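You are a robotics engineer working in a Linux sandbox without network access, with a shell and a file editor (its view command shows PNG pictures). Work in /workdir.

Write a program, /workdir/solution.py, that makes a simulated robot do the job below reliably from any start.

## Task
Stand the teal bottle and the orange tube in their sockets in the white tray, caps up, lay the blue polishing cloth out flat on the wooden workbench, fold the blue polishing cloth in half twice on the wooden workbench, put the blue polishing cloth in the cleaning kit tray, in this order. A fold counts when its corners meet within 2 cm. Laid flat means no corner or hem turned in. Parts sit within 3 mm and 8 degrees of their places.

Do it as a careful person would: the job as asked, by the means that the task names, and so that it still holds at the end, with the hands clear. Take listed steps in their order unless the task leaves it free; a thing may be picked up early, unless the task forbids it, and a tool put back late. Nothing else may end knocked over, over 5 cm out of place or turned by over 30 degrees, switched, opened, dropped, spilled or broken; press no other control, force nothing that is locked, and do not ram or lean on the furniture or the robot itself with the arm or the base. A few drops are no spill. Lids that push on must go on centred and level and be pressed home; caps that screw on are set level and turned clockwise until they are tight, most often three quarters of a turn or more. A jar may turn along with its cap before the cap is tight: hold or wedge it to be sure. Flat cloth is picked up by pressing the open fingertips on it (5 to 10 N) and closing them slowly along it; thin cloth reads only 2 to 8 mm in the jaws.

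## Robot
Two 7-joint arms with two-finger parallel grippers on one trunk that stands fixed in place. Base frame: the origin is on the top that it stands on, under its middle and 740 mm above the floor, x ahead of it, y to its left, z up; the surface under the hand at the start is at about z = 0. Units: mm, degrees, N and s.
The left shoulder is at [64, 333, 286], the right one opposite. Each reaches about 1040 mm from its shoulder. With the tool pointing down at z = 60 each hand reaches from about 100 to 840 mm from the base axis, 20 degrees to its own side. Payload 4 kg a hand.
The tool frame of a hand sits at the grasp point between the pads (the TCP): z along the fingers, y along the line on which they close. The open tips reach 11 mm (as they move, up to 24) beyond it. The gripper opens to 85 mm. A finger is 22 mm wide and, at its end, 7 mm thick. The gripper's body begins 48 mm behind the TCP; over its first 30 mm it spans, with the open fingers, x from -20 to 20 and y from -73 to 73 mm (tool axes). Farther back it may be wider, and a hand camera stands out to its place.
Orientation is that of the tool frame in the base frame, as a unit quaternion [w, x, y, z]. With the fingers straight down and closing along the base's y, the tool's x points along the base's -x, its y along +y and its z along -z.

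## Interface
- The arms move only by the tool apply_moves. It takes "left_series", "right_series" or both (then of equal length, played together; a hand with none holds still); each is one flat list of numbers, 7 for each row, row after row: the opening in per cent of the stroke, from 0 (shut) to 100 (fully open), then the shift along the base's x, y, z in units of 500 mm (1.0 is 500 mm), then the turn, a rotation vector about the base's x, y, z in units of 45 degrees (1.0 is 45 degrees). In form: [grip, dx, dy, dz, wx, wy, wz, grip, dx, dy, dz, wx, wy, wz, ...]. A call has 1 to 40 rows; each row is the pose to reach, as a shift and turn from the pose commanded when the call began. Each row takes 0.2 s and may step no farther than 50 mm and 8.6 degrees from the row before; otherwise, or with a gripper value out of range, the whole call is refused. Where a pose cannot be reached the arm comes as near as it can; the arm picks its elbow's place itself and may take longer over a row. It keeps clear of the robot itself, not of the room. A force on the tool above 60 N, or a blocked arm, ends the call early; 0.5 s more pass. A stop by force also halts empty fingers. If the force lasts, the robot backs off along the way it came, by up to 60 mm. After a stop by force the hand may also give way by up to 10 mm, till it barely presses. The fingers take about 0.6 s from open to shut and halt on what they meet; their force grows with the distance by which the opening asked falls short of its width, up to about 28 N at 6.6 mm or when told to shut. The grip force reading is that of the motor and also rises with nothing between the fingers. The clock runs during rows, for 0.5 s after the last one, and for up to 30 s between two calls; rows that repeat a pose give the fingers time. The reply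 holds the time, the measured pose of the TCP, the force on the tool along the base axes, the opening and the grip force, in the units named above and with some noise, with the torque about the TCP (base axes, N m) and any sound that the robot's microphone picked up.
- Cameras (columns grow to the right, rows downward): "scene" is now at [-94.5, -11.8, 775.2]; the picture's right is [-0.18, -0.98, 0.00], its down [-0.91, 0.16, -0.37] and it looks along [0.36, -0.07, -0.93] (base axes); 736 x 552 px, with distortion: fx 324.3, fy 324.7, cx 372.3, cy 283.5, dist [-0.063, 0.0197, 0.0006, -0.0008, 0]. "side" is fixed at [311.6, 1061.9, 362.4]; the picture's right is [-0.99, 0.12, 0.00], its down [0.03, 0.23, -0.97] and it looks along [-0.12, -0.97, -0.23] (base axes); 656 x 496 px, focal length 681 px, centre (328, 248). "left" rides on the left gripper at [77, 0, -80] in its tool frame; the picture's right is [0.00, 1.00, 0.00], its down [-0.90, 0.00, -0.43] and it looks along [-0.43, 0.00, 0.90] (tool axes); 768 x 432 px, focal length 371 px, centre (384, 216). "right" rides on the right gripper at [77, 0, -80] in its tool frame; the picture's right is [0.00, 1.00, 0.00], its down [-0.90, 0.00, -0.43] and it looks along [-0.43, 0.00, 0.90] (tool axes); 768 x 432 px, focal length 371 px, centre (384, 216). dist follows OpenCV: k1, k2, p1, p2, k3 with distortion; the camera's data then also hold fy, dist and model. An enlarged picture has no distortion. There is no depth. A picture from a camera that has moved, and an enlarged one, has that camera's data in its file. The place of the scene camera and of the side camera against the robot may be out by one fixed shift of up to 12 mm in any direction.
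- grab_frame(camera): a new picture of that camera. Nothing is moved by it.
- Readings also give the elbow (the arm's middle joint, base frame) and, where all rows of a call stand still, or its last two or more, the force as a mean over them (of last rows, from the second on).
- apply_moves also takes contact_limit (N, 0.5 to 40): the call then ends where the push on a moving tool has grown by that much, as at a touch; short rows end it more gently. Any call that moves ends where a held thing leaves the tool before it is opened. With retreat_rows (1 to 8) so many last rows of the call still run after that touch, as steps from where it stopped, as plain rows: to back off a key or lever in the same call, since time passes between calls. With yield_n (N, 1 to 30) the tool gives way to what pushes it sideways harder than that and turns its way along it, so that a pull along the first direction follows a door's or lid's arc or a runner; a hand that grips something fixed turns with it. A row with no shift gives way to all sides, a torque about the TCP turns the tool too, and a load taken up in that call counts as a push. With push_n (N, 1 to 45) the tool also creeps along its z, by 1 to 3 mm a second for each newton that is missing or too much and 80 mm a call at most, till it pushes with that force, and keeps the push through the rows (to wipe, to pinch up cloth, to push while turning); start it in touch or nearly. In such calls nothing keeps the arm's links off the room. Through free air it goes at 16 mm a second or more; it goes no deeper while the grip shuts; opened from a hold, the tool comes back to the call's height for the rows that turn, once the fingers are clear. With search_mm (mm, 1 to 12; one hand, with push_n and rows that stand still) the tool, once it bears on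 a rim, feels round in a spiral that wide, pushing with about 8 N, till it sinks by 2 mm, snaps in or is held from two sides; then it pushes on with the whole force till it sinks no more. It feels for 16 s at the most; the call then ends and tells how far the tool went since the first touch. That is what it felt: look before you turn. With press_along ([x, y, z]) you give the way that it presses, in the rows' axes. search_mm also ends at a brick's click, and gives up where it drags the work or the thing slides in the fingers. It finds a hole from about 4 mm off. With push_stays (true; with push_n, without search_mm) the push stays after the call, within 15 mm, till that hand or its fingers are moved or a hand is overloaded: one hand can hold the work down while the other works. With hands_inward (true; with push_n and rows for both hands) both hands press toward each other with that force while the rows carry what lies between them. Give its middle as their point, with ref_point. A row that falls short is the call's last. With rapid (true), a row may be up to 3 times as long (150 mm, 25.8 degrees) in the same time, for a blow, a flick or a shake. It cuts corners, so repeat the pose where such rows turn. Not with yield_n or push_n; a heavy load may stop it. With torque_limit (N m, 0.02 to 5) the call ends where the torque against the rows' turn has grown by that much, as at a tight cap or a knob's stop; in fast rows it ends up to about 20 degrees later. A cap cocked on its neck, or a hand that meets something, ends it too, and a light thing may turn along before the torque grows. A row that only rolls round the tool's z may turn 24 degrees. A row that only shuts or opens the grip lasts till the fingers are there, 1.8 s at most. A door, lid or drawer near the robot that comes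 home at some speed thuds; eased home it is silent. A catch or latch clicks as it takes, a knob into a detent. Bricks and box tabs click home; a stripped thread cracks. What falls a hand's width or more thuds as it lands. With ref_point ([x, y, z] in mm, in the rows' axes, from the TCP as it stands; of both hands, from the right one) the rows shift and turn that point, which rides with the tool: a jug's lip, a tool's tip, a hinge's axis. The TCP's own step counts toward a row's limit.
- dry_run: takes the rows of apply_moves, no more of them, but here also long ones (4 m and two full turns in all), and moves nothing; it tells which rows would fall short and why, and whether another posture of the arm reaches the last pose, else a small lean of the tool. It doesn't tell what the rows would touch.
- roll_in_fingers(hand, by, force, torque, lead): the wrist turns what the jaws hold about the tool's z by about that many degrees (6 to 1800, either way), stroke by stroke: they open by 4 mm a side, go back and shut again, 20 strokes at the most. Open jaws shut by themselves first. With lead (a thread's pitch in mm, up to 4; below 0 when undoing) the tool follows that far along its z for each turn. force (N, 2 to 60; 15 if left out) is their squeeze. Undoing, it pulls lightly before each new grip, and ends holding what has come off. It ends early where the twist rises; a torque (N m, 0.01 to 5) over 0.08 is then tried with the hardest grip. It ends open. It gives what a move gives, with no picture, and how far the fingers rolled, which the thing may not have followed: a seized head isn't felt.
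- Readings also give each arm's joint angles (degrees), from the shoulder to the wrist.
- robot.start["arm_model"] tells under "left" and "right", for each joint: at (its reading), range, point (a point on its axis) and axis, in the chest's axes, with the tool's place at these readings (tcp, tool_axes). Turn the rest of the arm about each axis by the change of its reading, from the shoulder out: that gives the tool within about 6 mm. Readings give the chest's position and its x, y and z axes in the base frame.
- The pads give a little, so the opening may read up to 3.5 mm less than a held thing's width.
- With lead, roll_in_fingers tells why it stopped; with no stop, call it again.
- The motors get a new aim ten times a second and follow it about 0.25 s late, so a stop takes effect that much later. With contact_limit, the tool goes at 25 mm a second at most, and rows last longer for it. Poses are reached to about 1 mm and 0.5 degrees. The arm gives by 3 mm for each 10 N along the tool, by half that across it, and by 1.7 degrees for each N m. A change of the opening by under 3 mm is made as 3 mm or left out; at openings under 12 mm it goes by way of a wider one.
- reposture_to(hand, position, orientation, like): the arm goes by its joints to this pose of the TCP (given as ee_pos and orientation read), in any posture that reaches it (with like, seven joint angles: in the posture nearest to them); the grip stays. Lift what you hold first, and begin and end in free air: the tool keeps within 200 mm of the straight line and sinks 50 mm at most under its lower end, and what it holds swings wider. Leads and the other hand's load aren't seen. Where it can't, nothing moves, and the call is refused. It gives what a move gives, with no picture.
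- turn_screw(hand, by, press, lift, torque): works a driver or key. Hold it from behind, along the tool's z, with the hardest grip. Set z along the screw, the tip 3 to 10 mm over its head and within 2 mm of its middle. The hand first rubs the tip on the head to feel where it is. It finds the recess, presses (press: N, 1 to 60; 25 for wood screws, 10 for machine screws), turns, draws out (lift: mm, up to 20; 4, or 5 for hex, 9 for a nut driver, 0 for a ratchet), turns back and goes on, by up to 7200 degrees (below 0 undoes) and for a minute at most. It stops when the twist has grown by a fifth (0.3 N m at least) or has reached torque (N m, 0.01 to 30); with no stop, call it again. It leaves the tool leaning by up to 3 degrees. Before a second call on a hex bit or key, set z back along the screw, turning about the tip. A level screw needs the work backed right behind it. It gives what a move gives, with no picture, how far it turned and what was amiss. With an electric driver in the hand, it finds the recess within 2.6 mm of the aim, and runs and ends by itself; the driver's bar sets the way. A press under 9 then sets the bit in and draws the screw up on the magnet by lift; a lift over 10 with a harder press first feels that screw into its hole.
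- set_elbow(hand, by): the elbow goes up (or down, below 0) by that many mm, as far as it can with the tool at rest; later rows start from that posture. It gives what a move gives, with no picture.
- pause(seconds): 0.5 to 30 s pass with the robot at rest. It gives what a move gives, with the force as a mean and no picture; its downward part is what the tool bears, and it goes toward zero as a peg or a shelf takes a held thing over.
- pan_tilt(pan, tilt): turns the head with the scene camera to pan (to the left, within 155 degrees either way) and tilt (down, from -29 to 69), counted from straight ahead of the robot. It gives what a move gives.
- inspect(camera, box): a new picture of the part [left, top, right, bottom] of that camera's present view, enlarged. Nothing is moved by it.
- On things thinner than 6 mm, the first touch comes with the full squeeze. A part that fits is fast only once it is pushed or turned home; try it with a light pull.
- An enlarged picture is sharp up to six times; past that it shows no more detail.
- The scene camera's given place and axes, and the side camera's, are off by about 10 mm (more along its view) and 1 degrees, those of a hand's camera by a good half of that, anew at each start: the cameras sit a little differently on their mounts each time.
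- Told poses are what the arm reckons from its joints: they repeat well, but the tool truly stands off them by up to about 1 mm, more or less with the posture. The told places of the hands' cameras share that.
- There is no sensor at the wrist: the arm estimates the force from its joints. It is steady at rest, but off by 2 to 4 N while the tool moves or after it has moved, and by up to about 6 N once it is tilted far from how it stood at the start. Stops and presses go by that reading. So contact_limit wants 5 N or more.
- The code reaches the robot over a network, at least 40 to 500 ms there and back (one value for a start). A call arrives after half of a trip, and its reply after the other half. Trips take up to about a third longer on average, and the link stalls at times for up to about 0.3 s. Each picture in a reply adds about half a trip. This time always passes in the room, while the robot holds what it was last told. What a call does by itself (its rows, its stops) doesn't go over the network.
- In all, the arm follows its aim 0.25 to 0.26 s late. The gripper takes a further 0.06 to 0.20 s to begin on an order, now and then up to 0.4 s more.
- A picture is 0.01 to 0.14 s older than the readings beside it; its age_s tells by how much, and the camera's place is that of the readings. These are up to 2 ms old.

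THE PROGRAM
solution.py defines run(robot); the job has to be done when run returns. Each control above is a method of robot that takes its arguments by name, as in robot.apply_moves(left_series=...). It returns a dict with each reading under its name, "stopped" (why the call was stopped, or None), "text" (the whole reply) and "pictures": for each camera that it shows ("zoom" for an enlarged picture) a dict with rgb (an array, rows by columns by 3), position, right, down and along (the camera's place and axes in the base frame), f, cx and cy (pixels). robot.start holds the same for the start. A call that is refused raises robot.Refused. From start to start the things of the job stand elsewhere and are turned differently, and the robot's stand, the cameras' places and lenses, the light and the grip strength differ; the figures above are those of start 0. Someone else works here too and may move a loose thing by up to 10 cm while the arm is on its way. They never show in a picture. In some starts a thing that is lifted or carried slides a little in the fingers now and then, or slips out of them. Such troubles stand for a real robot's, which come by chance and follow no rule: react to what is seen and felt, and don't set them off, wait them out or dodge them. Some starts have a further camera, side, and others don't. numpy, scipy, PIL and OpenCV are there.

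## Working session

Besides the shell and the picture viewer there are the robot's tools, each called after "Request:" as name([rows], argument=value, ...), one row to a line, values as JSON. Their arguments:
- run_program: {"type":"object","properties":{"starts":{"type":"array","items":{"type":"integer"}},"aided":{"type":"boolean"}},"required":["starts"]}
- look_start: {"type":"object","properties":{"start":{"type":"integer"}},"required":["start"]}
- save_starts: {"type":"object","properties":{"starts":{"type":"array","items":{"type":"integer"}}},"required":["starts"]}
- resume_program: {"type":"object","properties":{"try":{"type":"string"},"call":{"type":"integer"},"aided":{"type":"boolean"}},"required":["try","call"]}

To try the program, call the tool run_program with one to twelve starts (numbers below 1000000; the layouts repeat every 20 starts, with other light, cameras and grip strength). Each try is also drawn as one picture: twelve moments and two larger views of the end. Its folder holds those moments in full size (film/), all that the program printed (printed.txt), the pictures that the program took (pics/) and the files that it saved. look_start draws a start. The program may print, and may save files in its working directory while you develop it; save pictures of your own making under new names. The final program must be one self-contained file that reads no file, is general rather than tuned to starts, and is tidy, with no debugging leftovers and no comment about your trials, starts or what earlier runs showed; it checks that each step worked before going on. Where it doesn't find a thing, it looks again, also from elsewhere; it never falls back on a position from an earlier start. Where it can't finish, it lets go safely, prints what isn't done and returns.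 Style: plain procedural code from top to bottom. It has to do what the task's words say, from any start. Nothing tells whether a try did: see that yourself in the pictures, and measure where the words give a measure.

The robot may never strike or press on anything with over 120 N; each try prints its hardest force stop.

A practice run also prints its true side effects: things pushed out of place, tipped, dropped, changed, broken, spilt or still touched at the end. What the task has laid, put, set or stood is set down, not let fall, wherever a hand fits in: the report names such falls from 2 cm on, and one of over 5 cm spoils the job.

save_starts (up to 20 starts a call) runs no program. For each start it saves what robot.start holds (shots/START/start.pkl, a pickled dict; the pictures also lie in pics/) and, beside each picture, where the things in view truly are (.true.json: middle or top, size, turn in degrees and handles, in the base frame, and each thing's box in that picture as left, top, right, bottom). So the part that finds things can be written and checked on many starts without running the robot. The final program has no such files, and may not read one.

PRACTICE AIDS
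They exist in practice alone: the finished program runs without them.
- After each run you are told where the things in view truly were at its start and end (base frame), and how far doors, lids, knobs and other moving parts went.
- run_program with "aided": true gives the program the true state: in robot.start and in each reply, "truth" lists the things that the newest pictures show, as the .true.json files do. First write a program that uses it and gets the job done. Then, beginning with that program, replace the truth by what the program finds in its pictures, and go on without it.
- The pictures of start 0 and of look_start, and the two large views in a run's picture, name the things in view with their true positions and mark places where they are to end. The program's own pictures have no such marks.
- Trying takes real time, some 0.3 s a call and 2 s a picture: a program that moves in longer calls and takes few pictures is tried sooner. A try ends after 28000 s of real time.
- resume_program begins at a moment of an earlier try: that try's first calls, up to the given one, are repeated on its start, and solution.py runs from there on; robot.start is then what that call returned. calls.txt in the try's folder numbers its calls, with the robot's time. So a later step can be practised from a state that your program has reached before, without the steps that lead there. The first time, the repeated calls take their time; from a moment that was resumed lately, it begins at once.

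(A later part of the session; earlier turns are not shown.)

View /workdir/v/a.png

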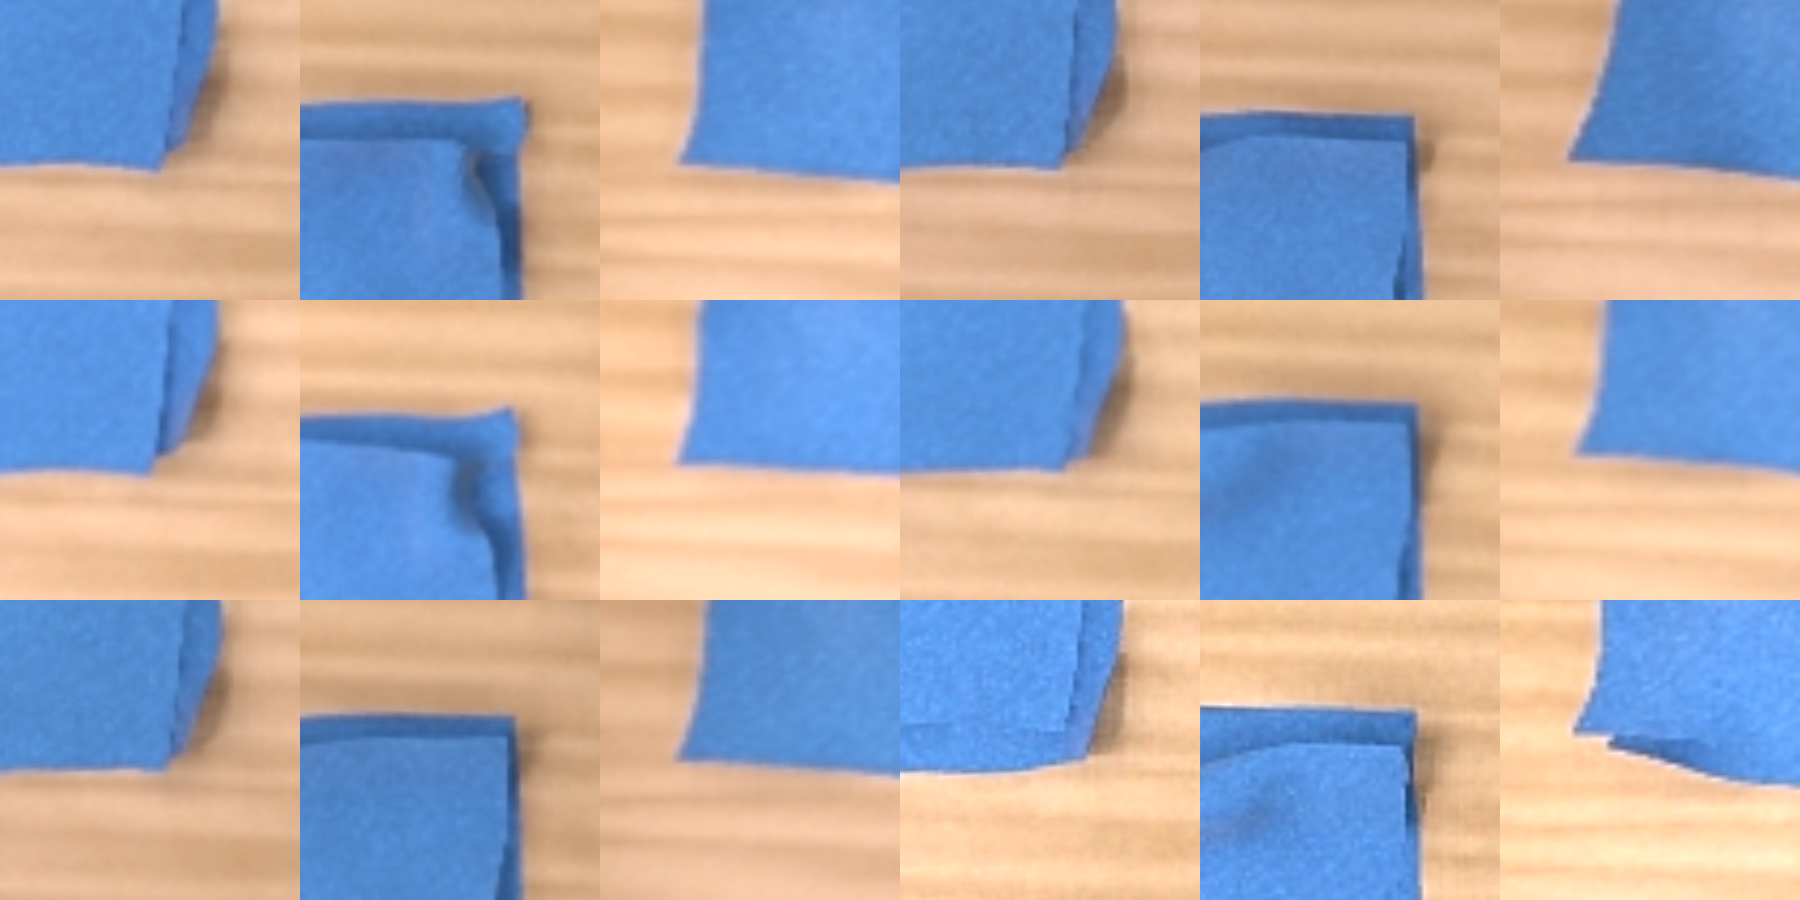

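```bash
cd /workdir && cat t/s8.py
```

```text
def overview(c, name):
    p, r = viewpoint(at(np.array(c) + [0, -80], 0), -90, -40, 440)
    travel({'right': [leg('right', p, r, 85)], 'left': [leg('left', [330, 350, 180], attitude(20), 85)]})
    o = see_cloth(look('right')); Q = quadrilateral(o); C = state['true']
    if 'shift' not in state: state['shift'] = (C[0, :2] + C[1, :2] - Q[1] - Q[2]) / 2
    return Q + state['shift']


def I(v): return ' '.join('%d' % x for x in np.round(np.ravel(v)))


def report(name, way, hands=(), hang=False):
    C = state['true']; a = UP if hang else at(way, 0); s = np.cross(UP, at(way, 0))
    g = [gap(h) for h in hands]
    if name[-1] == '1': print(name, g, 'along', I([(C[3] - C[0]) @ a, (C[2] - C[1]) @ a]), 'lat', I([(C[3] - C[0]) @ s, (C[2] - C[1]) @ s]), '=', I([np.linalg.norm(C[3] - C[0]), np.linalg.norm(C[2] - C[1])]), 'z', I(C[:, 2]))
    else: print(name, g, 'along', I((C - C.mean(0)) @ a), 'lat', I((C - C.mean(0)) @ s), '=', I(max(np.linalg.norm(p - q) for p in C for q in C)), 'z', I(C[:, 2]))


def grab(P, R, w, push, shut=None):
    shut = shut or {h: 0 for h in P}
    for attempt in range(2):
        travel({h: [tip_leg(h, at(P[h], 60), R[h], w), tip_leg(h, at(P[h], 7 + 11 * abs(R[h][2, 0])), R[h], w)] for h in P})
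        play({h: [(*pose(h), o) for o in [w] * 4 + [w * .7, max(w * .4, shut[h] + 13)] + [shut[h]] * 3] for h in P}, push_n=push)
        if all(gap(h) > 1.3 for h in P): return
        print('missed', [gap(h) for h in P])
        play({h: [(*pose(h), o) for o in (12, w * .6, w + 2)] for h in P}, push_n=5)
        w += 6
    raise Trouble('no grip')


def flat(name):
    overview((430, 20), 'flat'); C = state['true']
    side = heading(C[3] - C[0] + C[2] - C[1])
    print(name, I(C), 'sides', I([np.linalg.norm(C[i] - C[i - 1]) for i in range(4)]), 'shear %.1f' % (heading(C[0] - C[1]) - 90 - side))


def spread(s, w, ze, twist, xe=545, yc=20):
    look('scene'); C = state['true']
    k = twist / 45
    spot = C[2, :2] + (4.95 + 3 * k) * toward(47) + (4.95 + 5 * k) * toward(137)
    grab({'left': C[3, :2] + s * toward(-138), 'right': spot}, {'left': attitude(-48), 'right': attitude(2 - twist)}, w, 8)
    hw = {'left': 150 - (s + w / 2) * 0.707 - 1, 'right': 150 - (s + w / 2) * 0.707 - 1 - 10 * k}
    X = np.array([1., 0]); dx = {'left': 0, 'right': 10 * k}
    R = {'left': attitude(-45), 'right': attitude(45 - twist)}
    if travel({h: [leg(h, at(pose(h)[0], 110)), tip_leg(h, [320, yc + SIDE[h] * hw[h], 200], tipped(R[h], X, 20)), tip_leg(h, [200, yc + SIDE[h] * hw[h], 282], tipped(R[h], X, 38))] for h in HANDS}, speed=150): raise Trouble('slip')
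    travel({h: [tip_leg(h, [x + dx[h], yc + SIDE[h] * hw[h], z], tipped(R[h], X, a)) for x, z, a in ((295, 238, 26), (470, 62, 8), (xe - 20, ze + 2, 0), (xe, ze, 0))] for h in HANDS}, speed=130)
    play({h: [(*pose(h), 40)] for h in HANDS})
    travel({h: [leg(h, at(pose(h)[0], 80))] for h in HANDS})
    flat('flat')


def lay(ends, R, way, path, name, zipper={}):
    total = path[-1][0]
    def L(h, i):
        s, z, a = path[i]
        return tip_leg(h, at(ends[h] + (s - total) * way, z + zipper.get(h, 0) * (1, 1, .4, 0, 0)[i]), tipped(R[h], way, a))
    lift = {h: [tip_leg(h, at(tip_of(h), path[0][1] + 5), R[h]), L(h, 0)] for h in ends}
    if travel(lift, speed=140): raise Trouble('slip')
    if name[0] != ' ':
        look('scene'); report('hang' + name, way, ends, True); look('right')
    travel({h: [L(h, i) for i in range(1, len(path))] for h in ends}, speed=110)


def let_go(R, way, opening):
    play({h: [(*pose(h), opening)] for h in R})
    travel({h: [leg(h, pose(h)[0] - 30 * pose(h)[1][:, 2] + at(8 * way, 0)), leg(h, at(pose(h)[0] + at(25 * way, 0), 110), R[h])] for h in R})


OLD = ((0, 145, 0), (35, 112, 6), (135, 35, 16), (165, 18, 18), (185, 8, 20))
NEW = ((0, 135, 25), (120, 98, 25), (170, 60, 22), (205, 22, 20), (220, 8, 20))


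def dragged(C0, way):
    look('scene'); print('drag', I((state['true'] - C0)[:, :2] @ way))


def fold1(w, push, off, shut):
    C0 = state['true']; C = C0[:, :2]
    side = heading(C[3] - C[0] + C[2] - C[1]); al = heading(C[0] - C[1]) - 90
    u = toward(al + 90); way = toward(al)
    M = (C[0] + C[1]) / 2 + 144.5 * toward(side)
    R = {'left': attitude(al + 90), 'right': attitude(al - 90)}
    P = {h: M + SIDE[h] * 130 * u + off[h == 'right'] * way for h in HANDS}
    grab(P, R, w, push, {h: shut for h in HANDS}); g = [gap(h) for h in HANDS]
    lay({h: P[h] + way * (state['xf'] - M[0]) for h in HANDS}, R, way, ((0, 132, 18), (110, 98, 18), (160, 58, 15), (192, 24, 15), (207, 7, 15)), ' 1')
    let_go(R, way, 30)
    Q = overview((390, 20), 'fold1'); print(g); report('fold1', way)
    return Q


def fold2(Q, w, inset, shut):
    C0 = state['true']; C = C0[:, :2]
    way = unit(C[0] + C[3] - C[1] - C[2]); al = heading(way) - 90; n = toward(al)
    R = {'right': attitude(al, 6), 'left': attitude(al + 180, 6)}
    P = {'left': (Q[0] + Q[3]) / 2 - 18 * n, 'right': (C[0] + C[1]) / 2 - 3 * way + (inset + 3) * n}
    travel({'left': [leg('left', [450, 250, 150], attitude(150))], 'right': [leg('right', [330, -100, 170], attitude(-20))]})
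    grab(P, R, w, 9, dict(zip(HANDS, shut))); print([gap(h) for h in HANDS]); dragged(C0, way)
    lay({h: P[h] + way * 75 for h in P}, R, way, ((0, 134, 25), (120, 94, 25), (165, 58, 22), (197, 23, 20), (212, 9, 20)), '2')
    let_go(R, way, 36)
    travel({'left': [leg('left', [450, 300, 150], attitude(110))]})
    Q = overview((390, 20), 'fold2'); report('fold2', way)
    return Q


def flip2(Q, w, inset, shut):
    C0 = state['true']; C = C0[:, :2]
    way = -unit(C[0] + C[3] - C[1] - C[2]); al = heading(-way) - 90; n = toward(al)
    def A(h, s, a): return tipped(tipped(attitude(al + (45 - 90 * s if h == 'right' else 135 + 72 * s)), SIDE[h] * n, 9), way, a)
    P = {'right': (C[0] + C[3]) / 2 + inset * unit(n + way), 'left': Q[0] + (inset + 4) * unit(way - n)}
    E = {'right': (C[1] + C[2]) / 2 + 6 * unit(n - way)}
    E['left'] = E['right'] + n * ((P['left'] - P['right']) @ n - 2)
    travel({'left': [leg('left', [480, 250, 150], attitude(110))], 'right': [leg('right', [330, 0, 170], attitude(0))]})
    grab(P, {h: A(h, 0, 0) for h in HANDS}, w, 8, dict(zip(HANDS, shut))); print([gap(h) for h in HANDS]); dragged(C0, way); look('right')
    def L(h, s, z, a): return tip_leg(h, at(P[h] + s * (E[h] - P[h]), z), A(h, min(1, s * 1.3), a))
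    if travel({h: [L(h, *k) for k in ((.04, 35, 0), (.2, 85, 0), (.45, 110, 6), (.7, 88, 12), (.9, 42, 16), (1, 16, 16))] for h in HANDS}, speed=130): raise Trouble('slip')
    look('scene'); report('laid2', way, HANDS); look('right')
    play({h: [(*pose(h), 30)] for h in HANDS})
    travel({h: [leg(h, pose(h)[0] - 40 * pose(h)[1][:, 2] + at(8 * way, 0)), leg(h, at(pose(h)[0] + at(10 * way + 15 * SIDE[h] * n, 0), 120), A(h, 1, 0))] for h in HANDS})
    travel({'left': [leg('left', [480, 100, 170], attitude(170)), leg('left', [450, 330, 170], attitude(100))], 'right': [leg('right', [330, -200, 170], attitude(-50))] * 2})
    Q = overview((390, 0), 'fold2'); report('flip2', way)
    return Q


def to_tray(Q, inset, w, shut, centre):
    C0 = state['true']
    a, b = Q[0], Q[1]
    al = heading(a - b)
    u = toward(al + 90)
    r = attitude(al)
    grab({'right': (a + b) / 2 - inset * u}, {'right': r}, w, 9, {'right': shut}); print(gap('right')); dragged(C0, u)
    way = np.array([1., 0]); R = attitude(-90)
    def L(x, z, a): return tip_leg('right', at(centre + x * way, z), tipped(R, way, a))
    if travel({'right': [tip_leg('right', at(tip_of('right'), 170), pose('right')[1]), L(-150, 175, 22), L(-150, 135, 25)]}, speed=140): raise Trouble('slip')
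    look('scene'); report('hang3', way, ['right'], True); look('right')
    travel({'right': [L(-70, 108, 22), L(-5, 58, 15), L(82 - inset, 16, 12)]}, speed=110)
    let_go({'right': R}, way * .3, w * .6)
    view_from(at(centre, 0), -60, -20, 330)
    report('tray', way)


ORDER = [0, 1, 2, 4, 5, 6, 7, 8, 9, 10, 11, 12]


def run(robot):
    begin(robot)
    i = ORDER.index(which())
    v = (((68, 9, (0, 0), 0), (68, 9, (0, 0), 0), (76, 9, (-4, -4), 4.5))[i % 3] if i < 9 else (68, 9, (0, 0), 0),
         (72, 14, ((5, 5), (7, 7), (9, 9))[i // 3]) if i < 9 else ((56, 10, (0, 0)), (60, 12, (6, 6)), (66, 16, (6, 6)))[i - 9],
         ((50, 80, 10), (50, 80, 15), (36, 76, 12), (58, 84, 19))[i % 4])
    print('V', v)
    lower_elbows()
    try:
        state['xf'] = 450 if i < 9 else 480
        spread(7, 54, 24, 25, yc=20 if i < 9 else 70)
        Q = fold1(*v[0])
        Q = (fold2 if i < 9 else flip2)(Q, *v[1])
        to_tray(Q, *v[2], np.array([340., -353]))
    except Trouble as e:
        print('TROUBLE', e)
```

```bash
cd /workdir && cat src/a_base.py src/d_cloth.py src/dbg.py mk.sh
```

```text
import numpy as np
import cv2
from scipy.optimize import least_squares
from scipy.spatial.transform import Rotation

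UP = np.array([0.0, 0.0, 1.0])
DOWN = np.diag([-1.0, 1.0, -1.0])
HANDS = ("left", "right")
SIDE = {"left": 1.0, "right": -1.0}
STROKE = 85.0
CEILING = 555.0          # joint centres stay this low, under the wall shelf
WALL = 640.0             # and this near, clear of the wall behind the bench

READY = np.array([-89.0, 65.0, -121.0, 127.0, 52.0, 97.0, 133.0])
CAMERA = np.array([77.0, 0.0, -80.0])

WOOD = np.array([0.667, 0.529, 0.392], np.float32)
COLOURS = {              # hue range, saturation range and least value, once the bench is made WOOD
    "teal": ((150, 198), (0.25, 1), 0.12),
    "orange": ((5, 32), (0.63, 1), 0.3),
    "blue": ((199, 250), (0.12, 1), 0.08),
    "white": ((0, 360), (0, 0.24), 0.42),
    "bright": ((0, 360), (0.27, 1), 0.08),
}

state = {}


class Trouble(Exception):
    """A step that cannot be carried on."""


# ---------------------------------------------------------------- geometry

def unit(v):
    v = np.asarray(v, float)
    return v / max(np.linalg.norm(v), 1e-9)


def turn(vector):
    return Rotation.from_rotvec(np.asarray(vector, float), degrees=True).as_matrix()


def turn_between(r0, r1):
    return Rotation.from_matrix(r1 @ r0.T).as_rotvec(degrees=True)


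def heading(v):
    return np.degrees(np.arctan2(v[1], v[0]))


def toward(angle):
    return np.array([np.cos(np.radians(angle)), np.sin(np.radians(angle))])


def wrap(angle, period=360.0):
    return (angle + period / 2) % period - period / 2


def at(xy, z):
    return np.array([xy[0], xy[1], z], float)


def attitude(yaw, lean=0.0):
    """Fingers down with the camera looking toward yaw; lean swings the tips that way."""
    return turn([0, 0, yaw]) @ turn([0, -lean, 0]) @ DOWN


def tip_reach(gap):
    """How far the fingertips stand beyond the TCP at this opening."""
    return np.sqrt(57.0 ** 2 - (gap / 2 - 6.0) ** 2) - 32.8


# -------------------------------------------------------------------- arms

def call(name, **arguments):
    reply = getattr(state["robot"], name)(**arguments)
    if "left_ee_pos" in reply:
        state["now"] = reply
    return reply


def pose(hand):
    w, x, y, z = state["now"][hand + "_orientation"]
    return np.array(state["now"][hand + "_ee_pos"], float), Rotation.from_quat([x, y, z, w]).as_matrix()


def joints(hand):
    return np.array(state["now"][hand + "_joint angles"], float)


def gap(hand):
    return state["now"][hand + "_finger_gap"]


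def force(hand):
    return np.array(state["now"][hand + "_contact_force"], float)


def forward(hand, q):
    """Tool place, tool axes, joint points and joint axes for these joint angles."""
    model = state["model"][hand]
    r, t = np.eye(3), state["chest"].copy()
    points, axes = [], []
    for p, a, change in zip(np.array(model["point"]), np.array(model["axis"]), np.asarray(q) - model["at"]):
        points.append(r @ p + t)
        axes.append(r @ a)
        step = cv2.Rodrigues(a * np.radians(change))[0]
        t = t + r @ (p - step @ p)
        r = r @ step
    return r @ model["tcp"] + t, r @ np.array(model["tool_axes"]).T, np.array(points), np.array(axes)


def follow(hand, q, goal):
    """The posture in which the arm reaches a nearby pose with the least joint motion."""
    for _ in range(2):
        p, r, points, axes = forward(hand, q)
        error = np.r_[(goal[0] - p) / 1000, cv2.Rodrigues(goal[1] @ r.T)[0].ravel()]
        jacobian = np.vstack([np.cross(axes, p - points).T / 1000, axes.T])
        q = q + np.degrees(jacobian.T @ np.linalg.solve(jacobian @ jacobian.T + 1e-5 * np.eye(6), error))
    return q


def swung(hand, q, rise):
    """The posture after the elbow has gone up by that much with the tool at rest."""
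    p, r, points, _ = forward(hand, q)
    goal = points[3, 2] + rise
    for _ in range(12):
        _, _, points, axes = forward(hand, q)
        free = np.linalg.svd(np.vstack([np.cross(axes, p - points).T / 1000, axes.T]))[2][-1]
        slope = forward(hand, q + free)[2][3, 2] - points[3, 2]
        if abs(goal - points[3, 2]) < 3 or abs(slope) < 0.2:
            break
        q = follow(hand, q + free * np.clip((goal - points[3, 2]) / slope, -12, 12), (p, r))
    return q


def room(hand, q):
    """A posture's margin, in about degrees, to joint stops, the shelf, the wall and the bench."""
    limits = np.array(state["model"][hand]["range"])
    points = forward(hand, q)[2]
    margins = [(q - limits[:, 0]).min() - 3, (limits[:, 1] - q).min() - 3, (points[3, 2] - 200) / 4]
    for x, _, z in points[[3, 5]]:
        margins += [max(CEILING - z, 190 - x) / 4, (WALL - x) / 4]
    return min(margins)


def best_elbow(hand, q, poses):
    """The elbow shift after which the arm gets farthest along these poses, and its postures that far."""
    least = min(0.0, room(hand, q) - 1)
    best = (0, [])
    for rise in (0, -50, 50, -100, 100, -150, 150):
        posture, postures = swung(hand, q, rise), []
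        if room(hand, posture) < least:
            continue
        for goal in poses:
            posture = follow(hand, posture, goal)
            if room(hand, posture) < least:
                break
            postures.append(posture)
        if len(postures) > len(best[1]):
            best = (rise, postures)
        if len(postures) == len(poses):
            break
    return best


def end_posture(hand, route):
    """The posture in which the arm would end this route, or None if it has no way along it."""
    q = joints(hand)
    poses = steps({hand: pose(hand)}, {hand: route}, 220.0)[hand]
    while poses:
        postures = best_elbow(hand, q, poses)[1]
        if not postures:
            return None
        q, poses = postures[-1], poses[len(postures):]
    return q


def steps(starts, routes, speed):
    """Cuts the legs (place, axes, opening) of each hand's route into rows of equal count."""
    rows = {hand: [] for hand in routes}
    last = dict(starts)
    for leg in range(len(next(iter(routes.values())))):
        count = 1
        for hand, route in routes.items():
            (p0, r0), (p1, r1) = last[hand][:2], route[leg][:2]
            count = max(count, np.linalg.norm(p1 - p0) / (speed * 0.2), np.linalg.norm(turn_between(r0, r1)) / 8.0)
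        count = int(np.ceil(count))
        for hand, route in routes.items():
            (p0, r0), (p1, r1, opening) = last[hand][:2], route[leg]
            spin = turn_between(r0, r1)
            for share in np.arange(1, count + 1) / count:
                rows[hand].append((p0 + share * (p1 - p0), turn(share * spin) @ r0, opening))
            last[hand] = route[leg]
    return rows


def play(rows, **options):
    """Sends rows of (place, axes, opening in mm) for one or both hands."""
    base = {hand: pose(hand) for hand in rows}
    total = len(next(iter(rows.values())))
    done = 0
    while done < total:
        count = min(40, total - done)
        for hand in rows:
            for i in range(1, count):
                if np.linalg.norm(turn_between(base[hand][1], rows[hand][done + i][1])) > 120:
                    count = i
                    break
        series = {}
        for hand in rows:
            flat = []
            for p, r, opening in rows[hand][done:done + count]:
                flat += [np.clip(100 * opening / STROKE, 0, 100), *((p - base[hand][0]) / 500),
                         *(turn_between(base[hand][1], r) / 45)]
            series[hand + "_series"] = [float(v) for v in flat]
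            base[hand] = rows[hand][done + count - 1][:2]
            state["opening"][hand] = rows[hand][done + count - 1][2]
        reply = call("apply_moves", **series, **options)
        trace(reply, list(rows), {h: rows[h][done + count - 1] for h in rows}) #DBG
        if reply["stopped"]:
            return reply["stopped"]
        done += count
    return None


def leg(hand, p, r=None, opening=None):
    return (np.asarray(p, float), pose(hand)[1] if r is None else r,
            state["opening"][hand] if opening is None else opening)


def travel(routes, speed=220.0, **options):
    """Takes one or both hands along their legs, moving an elbow where it would be in the way."""
    rows = steps({hand: pose(hand) for hand in routes}, routes, speed)
    while any(rows.values()):
        plans = {hand: best_elbow(hand, joints(hand), rows[hand]) for hand in rows}
        count = min(len(postures) for _, postures in plans.values())
        if count == 0:
            raise Trouble("an arm has no way to its next pose")
        for hand, (rise, _) in plans.items():
            if rise:
                print('  elbow', hand, rise, count, len(rows[hand])) #DBG
                call("set_elbow", hand=hand, by=float(rise))
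        stopped = play({hand: rows[hand][:count] for hand in rows}, **options)
        if stopped:
            return stopped
        rows = {hand: rows[hand][count:] for hand in rows}
    return None


def move(hand, p, r=None, opening=None, speed=220.0, **options):
    return travel({hand: [leg(hand, p, r, opening)]}, speed, **options)


def yaw_of(hand):
    """The hand's yaw, counted through whole turns as its wrist has rolled."""
    yaw = heading(pose(hand)[1][:, 1]) - 90
    rolled = SIDE[hand] * (88 - joints(hand)[6])
    return rolled + wrap(yaw - rolled)


def swing(hand, p, yaw, lean, opening=STROKE):
    """Takes a hand to a pose high over the bench, turning it the way that its wrist allows."""
    start, now = pose(hand)[0], yaw_of(hand)
    route = []
    if abs(yaw - now) > 100:
        route.append(leg(hand, at((start + p) / 2, max(start[2], p[2], 170)), attitude((now + yaw) / 2), opening))
    elif np.linalg.norm((p - start)[:2]) > 120 and min(start[2], p[2]) < 170:
        route.append(leg(hand, at((start + p) / 2, 200), attitude((now + yaw) / 2, lean), opening))
    return travel({hand: route + [leg(hand, p, attitude(yaw, lean), opening)]})


def set_fingers(hand, opening):
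    p, r = pose(hand)
    return play({hand: [(p, r, opening)]})


def reposture(hand, q):
    p, r, _, _ = forward(hand, q)
    x, y, z, w = Rotation.from_matrix(r).as_quat()
    reply = call("reposture_to", hand=hand, position=p.tolist(), orientation=[w, x, y, z], like=[float(v) for v in q])
    trace(reply, [hand]) #DBG


def lower_elbows():
    """Draws both hands out from under the shelf and swings the elbows out and down."""
    starts = {hand: pose(hand) for hand in HANDS}

    def wrist_roll(hand, route):
        q = joints(hand)
        for row in steps(starts, {hand: route}, 200.0)[hand]:
            q = follow(hand, q, row)
        return abs(q[6])

    routes = {}
    for hand in HANDS:
        options = [[(np.array([230.0, SIDE[hand] * 520, 200.0]), attitude(SIDE[hand] * yaw), STROKE)]
                   for yaw in (0, 40, 80)]
        routes[hand] = min(options, key=lambda route: wrist_roll(hand, route))
    play(steps(starts, routes, 200.0))
    for hand in HANDS:
        reposture(hand, (joints(hand) + READY) / 2)
        reposture(hand, READY)


# ------------------------------------------------------------------- cloth

def see_cloth(view):
    """The outline of the cloth on the bench."""
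    rgb, cells = overhead(view, view["position"] + 420 * view["axes"][:, 2], 450, 2, 1.0)
    found = patches(morph(coloured(rgb, "blue"), cv2.MORPH_OPEN, 3), 4000)
    if not found:
        return None
    contour = max(cv2.findContours(found[0].astype(np.uint8), cv2.RETR_EXTERNAL, cv2.CHAIN_APPROX_NONE)[0], key=len)
    return cells[contour[:, 0, 1], contour[:, 0, 0]]


def quadrilateral(outline, ahead=0.0):
    """Where the outline's four sides meet: far left, near left, near right and far right, seen toward ahead."""
    middle, axis, _, _ = rectangle(outline)
    first = ahead + wrap(heading(axis) - ahead, 90)
    lines = []
    for angle in first + np.arange(4) * 90:
        out, along = (outline - middle) @ toward(angle), (outline - middle) @ toward(angle + 90)
        side = outline[(out > 0) & (np.abs(along) < 0.75 * along.max())]
        dx, dy, x, y = cv2.fitLine(side.astype(np.float32), cv2.DIST_HUBER, 0, 0.01, 0.01).ravel()
        lines.append((np.array([-dy, dx], float), float(dx * y - dy * x)))
    pairs = [(lines[i], lines[(i + 1) % 4]) for i in range(4)]
    return np.array([np.linalg.lstsq([a[0], b[0]], [a[1], b[1]], rcond=None)[0] for a, b in pairs])


def tipped(r, way, angle):
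    """The attitude with the wrist tipped toward that way."""
    return turn(np.cross(UP, at(way, 0)) * angle) @ r


def tip_leg(hand, tip, r, opening=None):
    """A leg given by the place of the fingertips."""
    opening = state["opening"][hand] if opening is None else opening
    return leg(hand, np.asarray(tip, float) - r[:, 2] * tip_reach(opening), r, opening)


def tip_of(hand):
    p, r = pose(hand)
    return p + r[:, 2] * tip_reach(gap(hand))


def pinch(spots, width, push=6.0, step=10.0):
    """Presses the open fingertips on the cloth and closes them along it."""
    travel({hand: [tip_leg(hand, at(xy, 80), r, width), tip_leg(hand, at(xy, 6 + 11 * abs(r[2, 0])), r, width)]
            for hand, (xy, r) in spots.items()})
    openings = [width] * 4 + list(np.linspace(width, 12, int((width - 12) / step) + 1))[1:] + [0] * 2
    play({hand: [(*pose(hand), opening) for opening in openings] for hand in spots}, push_n=push)




_print = print
_log = open('log.txt', 'w')
def print(*a):
    _print(*a, file=_log, flush=True)
    if a and not str(a[0]).startswith(' '): _print(*a)


def trace(reply, hands, goals={}):
    for h, g in goals.items():
        e = np.linalg.norm(pose(h)[0] - g[0]); a = np.linalg.norm(turn_between(pose(h)[1], g[1]))
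        if (e > 12 or a > 4) and not reply['stopped']: print('  SHORT', h, round(e), round(a), np.round(joints(h)), reply['text'].splitlines()[-1][:200])
    print('  t%.0f' % reply['time'], *['%s p%s g%.1f F%s el%d' % (h[0], np.round(reply[h+'_ee_pos']).astype(int), reply[h+'_finger_gap'], np.round(reply[h+'_contact_force']).astype(int), reply[h+'_elbow'][2]) for h in hands], reply['stopped'] or '', *[k for k in reply if 'leant' in k or 'sound' in k or 'heard' in k or 'short' in k])


def begin(robot):
    s = robot.start
    state.update(robot=robot, now=s, chest=np.array(s['chest position'], float),
                 opening={h: (0.0 if s[h+'_finger_force'] > 5 else s[h+'_finger_gap']) for h in HANDS})
    state['model'] = s.get('arm_model') or ARM_MODEL
    state.update(mount={c: np.zeros(6) for c in ('left', 'right', 'scene', 'side')}, gain={})
    for c, pic in s.get('pictures', {}).items():
        if c in ('left', 'right', 'scene'): as_view(pic, c)


ARM_MODEL = {'left': {'at': [54.74, -13.31, 27.25, 111.75, 6.13, 80.2, 150.78], 'range': [[-175.0, 175.0], [-126.0, 126.0], [-175.0, 175.0], [2.0, 145.0], [-175.0, 175.0], [-117.0, 117.0], [-175.0, 175.0]], 'point': [[60.0, 330.0, -128.3], [64.4, 333.1, 0.0], [41.6, 376.3, 204.8], [10.7, 410.3, 410.2], [187.0, 304.6, 375.3], [278.1, 253.5, 357.2], [277.9, 253.4, 189.8]], 'axis': [[0.0, 0.0, -1.0], [0.8165, 0.5773, 0.0], [-0.1329, 0.1879, 0.9732], [0.4687, 0.8771, -0.1054], [0.8604, -0.4802, -0.1706], [0.4874, 0.8732, -0.0002], [-0.0004, 0.0, -1.0]], 'slides': [False, False, False, False, False, False, False], 'tcp': [277.9, 253.4, 47.7], 'tool_axes': [[-1.0, -0.001, 0.0004], [-0.001, 1.0, 0.0], [-0.0004, 0.0, -1.0]]}, 'right': {'at': [8.71, 26.6, -30.59, 93.29, 14.6, 64.1, 136.92], 'range': [[-175.0, 175.0], [-126.0,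 126.0], [-175.0, 175.0], [2.0, 145.0], [-175.0, 175.0], [-117.0, 117.0], [-175.0, 175.0]], 'point': [[60.0, -330.0, -128.3], [60.8, -335.3, 0.0], [154.9, -327.3, 188.2], [244.3, -308.1, 377.7], [377.6, -175.0, 288.3], [447.1, -109.7, 242.1], [447.0, -109.4, 74.7]], 'axis': [[0.0, 0.0, 1.0], [-0.1515, 0.9885, 0.0], [-0.4425, -0.0678, -0.8942], [-0.5802, 0.782, 0.2278], [-0.6573, -0.6147, 0.436], [-0.6827, 0.7307, 0.001], [0.0, -0.0014, 1.0]], 'slides': [False, False, False, False, False, False, False], 'tcp': [447.0, -109.2, -67.4], 'tool_axes': [[-1.0, 0.0005, 0.0], [0.0005, 1.0, 0.0014], [0.0, 0.0014, -1.0]]}}


STARTS = {(447.1, 277.9): 0, (452.4, 453.1): 1, (459.5, 485.6): 2, (375.7, 451.9): 3, (452.2, 422.3): 4, (450.1, 402.2): 5, (458.1, 466.6): 6, (453.3, 301.3): 7, (455.9, 416.0): 8, (451.4, 491.3): 9, (455.4, 495.7): 10, (449.1, 452.9): 11, (374.7, 456.7): 12, (375.4, 511.6): 13, (373.0, 452.8): 14, (457.7, 450.5): 15, (375.9, 459.7): 16, (361.8, 403.1): 17, (454.5, 472.7): 18, (370.9, 459.3): 19}


def which():
    s = state['robot'].start
    return min(STARTS.items(), key=lambda kv: abs(kv[0][0] - s['right_ee_pos'][0]) + abs(kv[0][1] - s['left_ee_pos'][0]))[1]


_call = call
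def call(name, **arguments):
    reply = _call(name, **arguments)
    if name == 'grab_frame':
        for c in reply.get('truth', []):
            if c['name'] == 'blue polishing cloth':
                state['true'] = np.array(c['own_corners'], float)
                print('  TRUTH', np.round(c['own_corners']).astype(int).tolist(), 'open', c['lies_open'], 'top', c['top_z'])
    return reply
#!/bin/bash
cd /workdir; cat src/[a-z]_*.py src/dbg.py "$1" > solution.py; python3 -c "import ast;ast.parse(open('solution.py').read())"
```

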